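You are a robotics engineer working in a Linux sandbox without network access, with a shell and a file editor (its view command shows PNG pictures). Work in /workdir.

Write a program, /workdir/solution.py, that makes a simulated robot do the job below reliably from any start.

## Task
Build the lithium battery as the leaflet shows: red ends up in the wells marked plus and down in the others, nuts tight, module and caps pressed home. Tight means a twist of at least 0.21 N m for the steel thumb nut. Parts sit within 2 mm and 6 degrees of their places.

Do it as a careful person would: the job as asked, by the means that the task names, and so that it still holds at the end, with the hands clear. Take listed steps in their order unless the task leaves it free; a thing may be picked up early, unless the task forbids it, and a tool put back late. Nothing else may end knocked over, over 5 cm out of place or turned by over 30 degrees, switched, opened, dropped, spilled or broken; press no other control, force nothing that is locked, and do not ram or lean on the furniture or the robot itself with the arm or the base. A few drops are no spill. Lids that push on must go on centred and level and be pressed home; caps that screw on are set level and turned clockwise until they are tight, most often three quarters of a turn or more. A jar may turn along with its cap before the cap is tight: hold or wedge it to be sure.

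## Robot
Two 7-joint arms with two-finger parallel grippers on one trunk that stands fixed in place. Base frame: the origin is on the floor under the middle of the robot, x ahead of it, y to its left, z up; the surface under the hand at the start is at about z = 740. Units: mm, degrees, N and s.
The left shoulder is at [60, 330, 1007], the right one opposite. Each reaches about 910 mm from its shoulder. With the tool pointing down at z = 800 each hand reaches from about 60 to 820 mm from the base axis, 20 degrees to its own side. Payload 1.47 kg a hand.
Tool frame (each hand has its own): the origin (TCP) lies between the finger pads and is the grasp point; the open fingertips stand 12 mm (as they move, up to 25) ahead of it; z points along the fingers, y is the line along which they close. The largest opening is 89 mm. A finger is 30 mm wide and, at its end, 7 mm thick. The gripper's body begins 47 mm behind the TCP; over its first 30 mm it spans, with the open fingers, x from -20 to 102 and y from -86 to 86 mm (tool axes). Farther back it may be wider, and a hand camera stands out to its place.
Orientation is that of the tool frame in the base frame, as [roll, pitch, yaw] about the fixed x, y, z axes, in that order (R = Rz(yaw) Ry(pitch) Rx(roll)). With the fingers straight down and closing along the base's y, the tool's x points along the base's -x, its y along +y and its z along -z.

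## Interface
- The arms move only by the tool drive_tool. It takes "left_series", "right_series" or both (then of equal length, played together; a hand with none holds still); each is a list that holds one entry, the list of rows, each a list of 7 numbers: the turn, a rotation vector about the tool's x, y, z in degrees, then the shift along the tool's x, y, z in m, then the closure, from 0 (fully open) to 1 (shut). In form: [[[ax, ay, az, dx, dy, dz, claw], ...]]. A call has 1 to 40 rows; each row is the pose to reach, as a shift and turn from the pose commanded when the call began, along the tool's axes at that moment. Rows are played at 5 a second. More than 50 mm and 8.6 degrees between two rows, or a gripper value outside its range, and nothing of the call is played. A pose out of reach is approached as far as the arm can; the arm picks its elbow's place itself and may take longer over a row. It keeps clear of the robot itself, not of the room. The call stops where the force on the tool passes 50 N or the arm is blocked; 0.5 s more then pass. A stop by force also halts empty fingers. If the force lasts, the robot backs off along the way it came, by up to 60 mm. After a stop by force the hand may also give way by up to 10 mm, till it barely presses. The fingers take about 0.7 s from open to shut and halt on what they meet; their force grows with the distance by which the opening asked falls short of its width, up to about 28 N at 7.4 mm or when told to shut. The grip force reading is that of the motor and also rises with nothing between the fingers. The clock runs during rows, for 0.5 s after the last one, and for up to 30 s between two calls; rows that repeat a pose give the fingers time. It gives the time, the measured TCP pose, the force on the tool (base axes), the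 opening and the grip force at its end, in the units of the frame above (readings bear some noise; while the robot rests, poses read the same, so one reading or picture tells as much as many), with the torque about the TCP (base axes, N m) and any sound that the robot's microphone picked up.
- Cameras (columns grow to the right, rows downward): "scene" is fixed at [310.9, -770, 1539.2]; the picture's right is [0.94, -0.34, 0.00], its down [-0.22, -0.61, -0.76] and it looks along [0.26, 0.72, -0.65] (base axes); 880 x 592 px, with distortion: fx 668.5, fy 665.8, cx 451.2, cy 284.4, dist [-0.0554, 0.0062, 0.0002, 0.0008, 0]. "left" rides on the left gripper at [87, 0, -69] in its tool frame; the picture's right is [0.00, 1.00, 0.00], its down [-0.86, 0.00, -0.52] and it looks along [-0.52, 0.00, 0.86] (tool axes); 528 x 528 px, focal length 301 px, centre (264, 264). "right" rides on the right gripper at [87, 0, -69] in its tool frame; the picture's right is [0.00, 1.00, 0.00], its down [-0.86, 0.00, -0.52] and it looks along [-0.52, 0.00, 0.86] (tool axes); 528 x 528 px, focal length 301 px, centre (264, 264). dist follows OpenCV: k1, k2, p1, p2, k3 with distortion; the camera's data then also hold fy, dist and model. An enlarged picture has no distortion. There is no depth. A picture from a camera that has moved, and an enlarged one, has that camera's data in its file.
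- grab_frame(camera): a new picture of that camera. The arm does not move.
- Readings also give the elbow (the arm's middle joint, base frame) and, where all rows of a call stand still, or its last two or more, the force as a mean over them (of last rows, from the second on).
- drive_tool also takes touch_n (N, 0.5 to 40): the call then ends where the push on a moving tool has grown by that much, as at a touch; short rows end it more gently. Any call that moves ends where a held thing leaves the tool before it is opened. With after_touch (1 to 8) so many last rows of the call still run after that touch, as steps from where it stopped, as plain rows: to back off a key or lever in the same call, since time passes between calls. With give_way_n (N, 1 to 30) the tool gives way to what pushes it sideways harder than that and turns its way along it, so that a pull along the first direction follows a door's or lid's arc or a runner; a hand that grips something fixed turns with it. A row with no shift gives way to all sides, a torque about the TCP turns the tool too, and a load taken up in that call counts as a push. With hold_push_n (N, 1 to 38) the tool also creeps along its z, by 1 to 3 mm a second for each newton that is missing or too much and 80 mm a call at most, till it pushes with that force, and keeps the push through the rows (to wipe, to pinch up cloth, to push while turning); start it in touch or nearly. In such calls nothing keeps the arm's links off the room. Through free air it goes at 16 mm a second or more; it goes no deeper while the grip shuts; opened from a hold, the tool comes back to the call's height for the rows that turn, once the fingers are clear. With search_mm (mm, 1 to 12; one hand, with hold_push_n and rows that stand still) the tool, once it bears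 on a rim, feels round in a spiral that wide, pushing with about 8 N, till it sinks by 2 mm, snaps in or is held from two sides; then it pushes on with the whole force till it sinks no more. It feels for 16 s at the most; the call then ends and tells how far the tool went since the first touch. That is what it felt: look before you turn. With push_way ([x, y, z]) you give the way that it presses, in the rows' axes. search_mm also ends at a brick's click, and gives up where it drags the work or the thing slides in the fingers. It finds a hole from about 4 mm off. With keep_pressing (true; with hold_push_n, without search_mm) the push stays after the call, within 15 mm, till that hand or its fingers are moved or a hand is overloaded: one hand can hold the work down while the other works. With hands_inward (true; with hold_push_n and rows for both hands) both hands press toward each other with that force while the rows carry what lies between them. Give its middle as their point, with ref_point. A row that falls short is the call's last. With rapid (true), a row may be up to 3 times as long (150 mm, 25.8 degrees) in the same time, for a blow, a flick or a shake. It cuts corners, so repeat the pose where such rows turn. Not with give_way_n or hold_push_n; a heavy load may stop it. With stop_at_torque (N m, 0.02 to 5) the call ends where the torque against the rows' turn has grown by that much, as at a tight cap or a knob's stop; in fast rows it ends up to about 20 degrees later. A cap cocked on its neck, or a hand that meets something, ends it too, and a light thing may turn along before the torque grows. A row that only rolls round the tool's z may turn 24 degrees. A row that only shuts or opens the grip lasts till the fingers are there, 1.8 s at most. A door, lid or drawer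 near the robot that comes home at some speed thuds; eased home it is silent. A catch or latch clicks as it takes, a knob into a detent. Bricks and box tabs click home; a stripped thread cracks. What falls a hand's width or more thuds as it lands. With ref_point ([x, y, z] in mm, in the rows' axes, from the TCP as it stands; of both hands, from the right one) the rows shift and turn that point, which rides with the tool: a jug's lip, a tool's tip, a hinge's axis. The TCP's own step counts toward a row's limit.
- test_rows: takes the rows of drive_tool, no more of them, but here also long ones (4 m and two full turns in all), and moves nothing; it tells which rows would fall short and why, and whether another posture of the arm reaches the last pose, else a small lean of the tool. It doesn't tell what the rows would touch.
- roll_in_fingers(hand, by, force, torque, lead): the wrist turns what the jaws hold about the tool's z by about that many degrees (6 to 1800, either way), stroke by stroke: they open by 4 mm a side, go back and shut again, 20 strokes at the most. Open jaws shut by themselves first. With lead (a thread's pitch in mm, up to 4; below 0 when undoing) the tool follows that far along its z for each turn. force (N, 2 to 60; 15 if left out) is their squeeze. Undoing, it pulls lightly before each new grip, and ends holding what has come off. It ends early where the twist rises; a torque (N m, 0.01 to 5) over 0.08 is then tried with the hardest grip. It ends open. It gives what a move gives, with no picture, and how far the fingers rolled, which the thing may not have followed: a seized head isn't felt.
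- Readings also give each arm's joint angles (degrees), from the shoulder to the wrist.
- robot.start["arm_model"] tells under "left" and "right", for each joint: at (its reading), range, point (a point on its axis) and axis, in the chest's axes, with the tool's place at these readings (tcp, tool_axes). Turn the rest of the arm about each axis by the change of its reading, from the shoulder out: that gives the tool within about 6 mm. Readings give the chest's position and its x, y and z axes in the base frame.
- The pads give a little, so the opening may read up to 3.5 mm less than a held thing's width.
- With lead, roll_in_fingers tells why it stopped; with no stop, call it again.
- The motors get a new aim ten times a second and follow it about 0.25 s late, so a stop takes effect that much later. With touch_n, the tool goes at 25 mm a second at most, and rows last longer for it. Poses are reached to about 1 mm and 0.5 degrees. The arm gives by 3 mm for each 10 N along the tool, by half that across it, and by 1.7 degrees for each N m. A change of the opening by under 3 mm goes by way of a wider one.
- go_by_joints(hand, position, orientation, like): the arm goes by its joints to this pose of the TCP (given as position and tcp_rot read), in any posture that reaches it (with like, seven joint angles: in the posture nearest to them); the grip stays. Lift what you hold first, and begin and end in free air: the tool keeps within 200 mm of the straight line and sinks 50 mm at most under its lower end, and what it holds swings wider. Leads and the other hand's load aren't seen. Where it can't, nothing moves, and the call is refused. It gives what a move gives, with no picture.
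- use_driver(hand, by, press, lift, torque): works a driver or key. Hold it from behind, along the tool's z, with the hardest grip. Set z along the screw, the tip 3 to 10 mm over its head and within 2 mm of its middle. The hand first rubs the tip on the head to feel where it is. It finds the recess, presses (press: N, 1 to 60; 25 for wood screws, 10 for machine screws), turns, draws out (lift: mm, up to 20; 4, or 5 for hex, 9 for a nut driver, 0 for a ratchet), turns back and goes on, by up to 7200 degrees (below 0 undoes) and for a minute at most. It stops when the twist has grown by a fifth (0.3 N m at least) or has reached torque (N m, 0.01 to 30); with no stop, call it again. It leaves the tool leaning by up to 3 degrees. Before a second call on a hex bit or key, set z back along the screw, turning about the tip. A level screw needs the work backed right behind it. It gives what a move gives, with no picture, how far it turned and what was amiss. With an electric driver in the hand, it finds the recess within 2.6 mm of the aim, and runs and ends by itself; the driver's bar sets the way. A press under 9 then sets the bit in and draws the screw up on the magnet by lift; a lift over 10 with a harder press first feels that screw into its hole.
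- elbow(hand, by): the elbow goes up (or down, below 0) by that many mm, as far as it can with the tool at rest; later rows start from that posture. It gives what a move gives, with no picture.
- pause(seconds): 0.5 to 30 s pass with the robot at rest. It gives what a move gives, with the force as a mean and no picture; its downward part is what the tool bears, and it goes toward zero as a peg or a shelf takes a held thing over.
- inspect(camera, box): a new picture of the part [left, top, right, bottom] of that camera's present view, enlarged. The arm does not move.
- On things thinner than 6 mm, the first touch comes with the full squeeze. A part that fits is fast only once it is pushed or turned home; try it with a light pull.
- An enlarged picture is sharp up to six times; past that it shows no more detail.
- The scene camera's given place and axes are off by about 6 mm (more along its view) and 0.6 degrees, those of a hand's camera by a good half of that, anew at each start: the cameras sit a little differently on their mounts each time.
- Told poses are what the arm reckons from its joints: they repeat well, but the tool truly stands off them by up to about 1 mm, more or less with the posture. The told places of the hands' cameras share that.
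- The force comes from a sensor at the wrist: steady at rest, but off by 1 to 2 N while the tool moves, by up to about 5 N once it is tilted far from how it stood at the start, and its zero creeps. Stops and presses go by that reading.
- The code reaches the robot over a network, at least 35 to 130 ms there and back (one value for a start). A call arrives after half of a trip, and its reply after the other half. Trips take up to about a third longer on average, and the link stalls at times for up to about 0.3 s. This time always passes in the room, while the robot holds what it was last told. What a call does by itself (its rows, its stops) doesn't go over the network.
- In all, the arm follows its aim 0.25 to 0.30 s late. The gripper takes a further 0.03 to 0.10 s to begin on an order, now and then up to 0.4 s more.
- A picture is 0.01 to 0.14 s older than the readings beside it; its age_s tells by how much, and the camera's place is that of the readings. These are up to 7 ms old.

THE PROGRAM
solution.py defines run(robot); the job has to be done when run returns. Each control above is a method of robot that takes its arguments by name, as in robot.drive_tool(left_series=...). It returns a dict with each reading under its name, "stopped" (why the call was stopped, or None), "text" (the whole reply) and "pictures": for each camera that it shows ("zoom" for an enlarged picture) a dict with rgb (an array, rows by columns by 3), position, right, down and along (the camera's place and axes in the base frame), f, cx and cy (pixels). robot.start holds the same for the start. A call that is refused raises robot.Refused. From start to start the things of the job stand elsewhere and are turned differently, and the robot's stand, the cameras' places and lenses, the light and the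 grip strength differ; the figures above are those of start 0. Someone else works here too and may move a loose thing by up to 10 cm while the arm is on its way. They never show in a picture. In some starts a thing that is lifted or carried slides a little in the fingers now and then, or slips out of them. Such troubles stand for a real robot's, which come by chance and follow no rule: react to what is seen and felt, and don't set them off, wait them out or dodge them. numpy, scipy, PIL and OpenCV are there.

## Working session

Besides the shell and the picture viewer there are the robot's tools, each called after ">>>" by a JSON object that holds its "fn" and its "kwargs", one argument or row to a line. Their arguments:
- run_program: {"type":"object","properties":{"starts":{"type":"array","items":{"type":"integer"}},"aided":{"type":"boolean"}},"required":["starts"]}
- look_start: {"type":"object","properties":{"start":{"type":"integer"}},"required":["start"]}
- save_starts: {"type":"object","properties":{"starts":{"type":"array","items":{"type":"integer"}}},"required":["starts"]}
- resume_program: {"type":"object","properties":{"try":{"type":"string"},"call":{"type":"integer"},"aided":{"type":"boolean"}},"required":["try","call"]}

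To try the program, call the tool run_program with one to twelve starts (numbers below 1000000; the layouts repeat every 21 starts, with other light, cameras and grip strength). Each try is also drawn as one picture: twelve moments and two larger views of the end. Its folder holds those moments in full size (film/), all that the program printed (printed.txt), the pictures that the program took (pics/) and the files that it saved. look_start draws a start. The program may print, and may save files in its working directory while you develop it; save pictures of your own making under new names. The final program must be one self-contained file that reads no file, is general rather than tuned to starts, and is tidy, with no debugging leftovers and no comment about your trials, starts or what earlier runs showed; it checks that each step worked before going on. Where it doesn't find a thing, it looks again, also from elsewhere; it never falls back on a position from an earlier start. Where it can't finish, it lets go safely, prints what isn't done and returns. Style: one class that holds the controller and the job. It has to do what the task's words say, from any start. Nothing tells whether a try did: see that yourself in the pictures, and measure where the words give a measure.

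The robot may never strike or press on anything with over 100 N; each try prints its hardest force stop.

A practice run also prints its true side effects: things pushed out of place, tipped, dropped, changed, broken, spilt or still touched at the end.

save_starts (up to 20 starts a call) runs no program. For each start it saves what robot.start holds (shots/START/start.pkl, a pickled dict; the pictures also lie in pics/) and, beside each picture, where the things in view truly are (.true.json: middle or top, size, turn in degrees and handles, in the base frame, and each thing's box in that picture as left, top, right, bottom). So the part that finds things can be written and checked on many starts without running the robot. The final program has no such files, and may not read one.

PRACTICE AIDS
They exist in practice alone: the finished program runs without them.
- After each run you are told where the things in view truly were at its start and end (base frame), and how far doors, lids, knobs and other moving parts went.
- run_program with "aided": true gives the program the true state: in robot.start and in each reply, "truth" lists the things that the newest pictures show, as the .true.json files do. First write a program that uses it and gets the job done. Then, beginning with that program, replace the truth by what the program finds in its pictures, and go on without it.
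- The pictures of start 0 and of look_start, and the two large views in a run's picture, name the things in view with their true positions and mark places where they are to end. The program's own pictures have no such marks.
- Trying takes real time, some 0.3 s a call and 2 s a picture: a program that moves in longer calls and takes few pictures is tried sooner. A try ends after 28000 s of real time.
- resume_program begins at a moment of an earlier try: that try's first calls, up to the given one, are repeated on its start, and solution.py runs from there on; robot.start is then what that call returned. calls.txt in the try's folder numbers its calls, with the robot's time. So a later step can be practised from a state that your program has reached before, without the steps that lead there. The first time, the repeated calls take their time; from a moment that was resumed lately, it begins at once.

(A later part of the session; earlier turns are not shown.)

View /workdir/view/a.png

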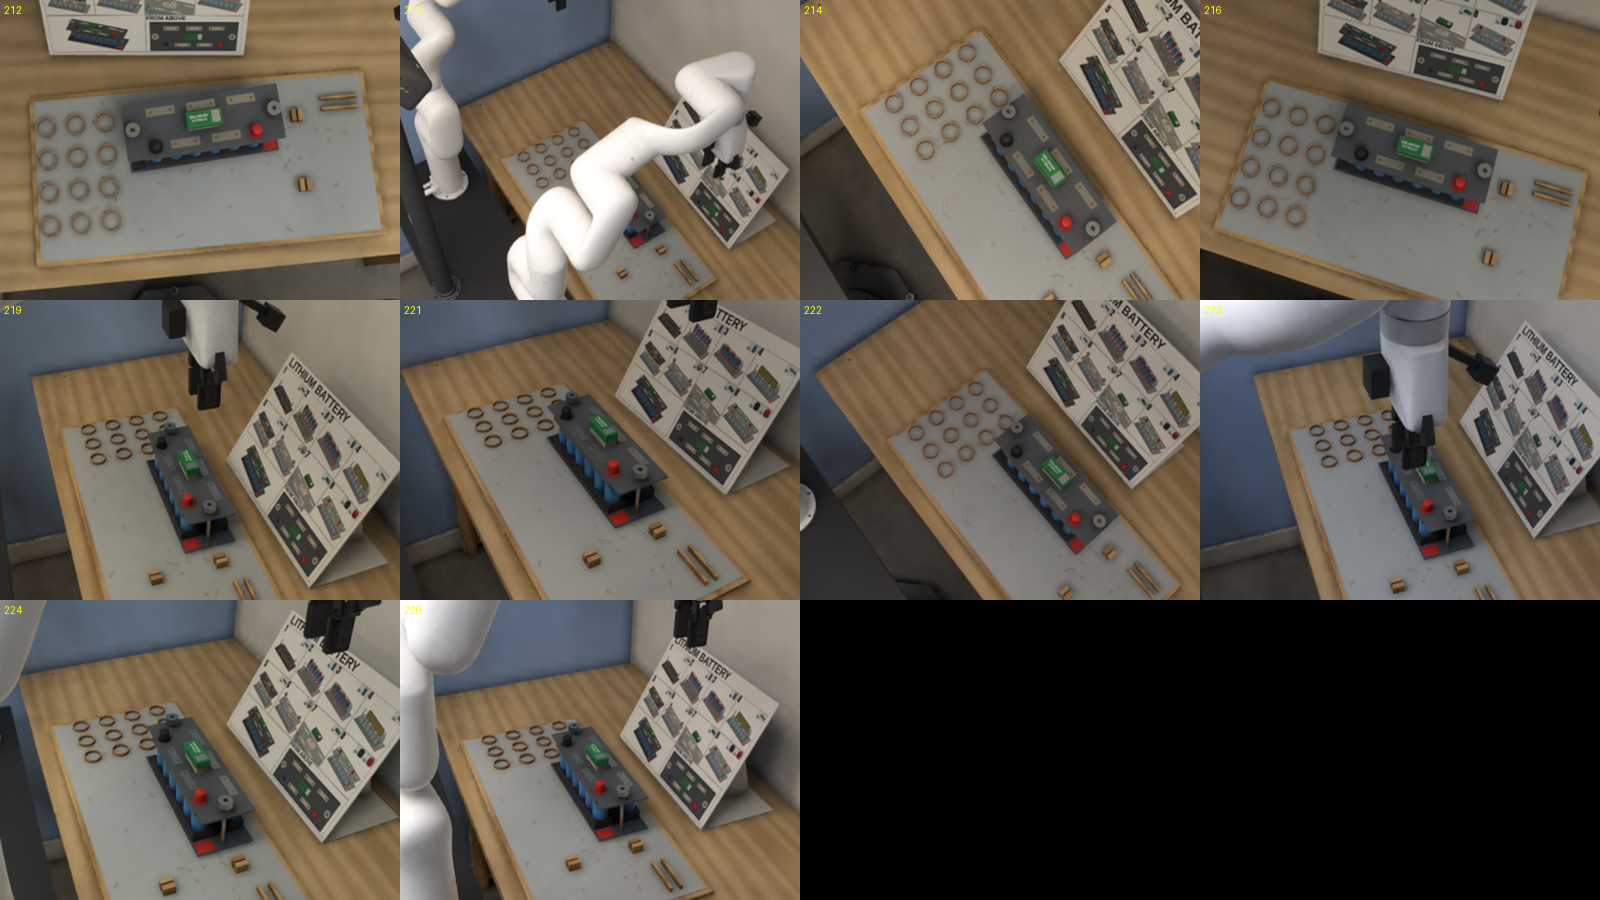

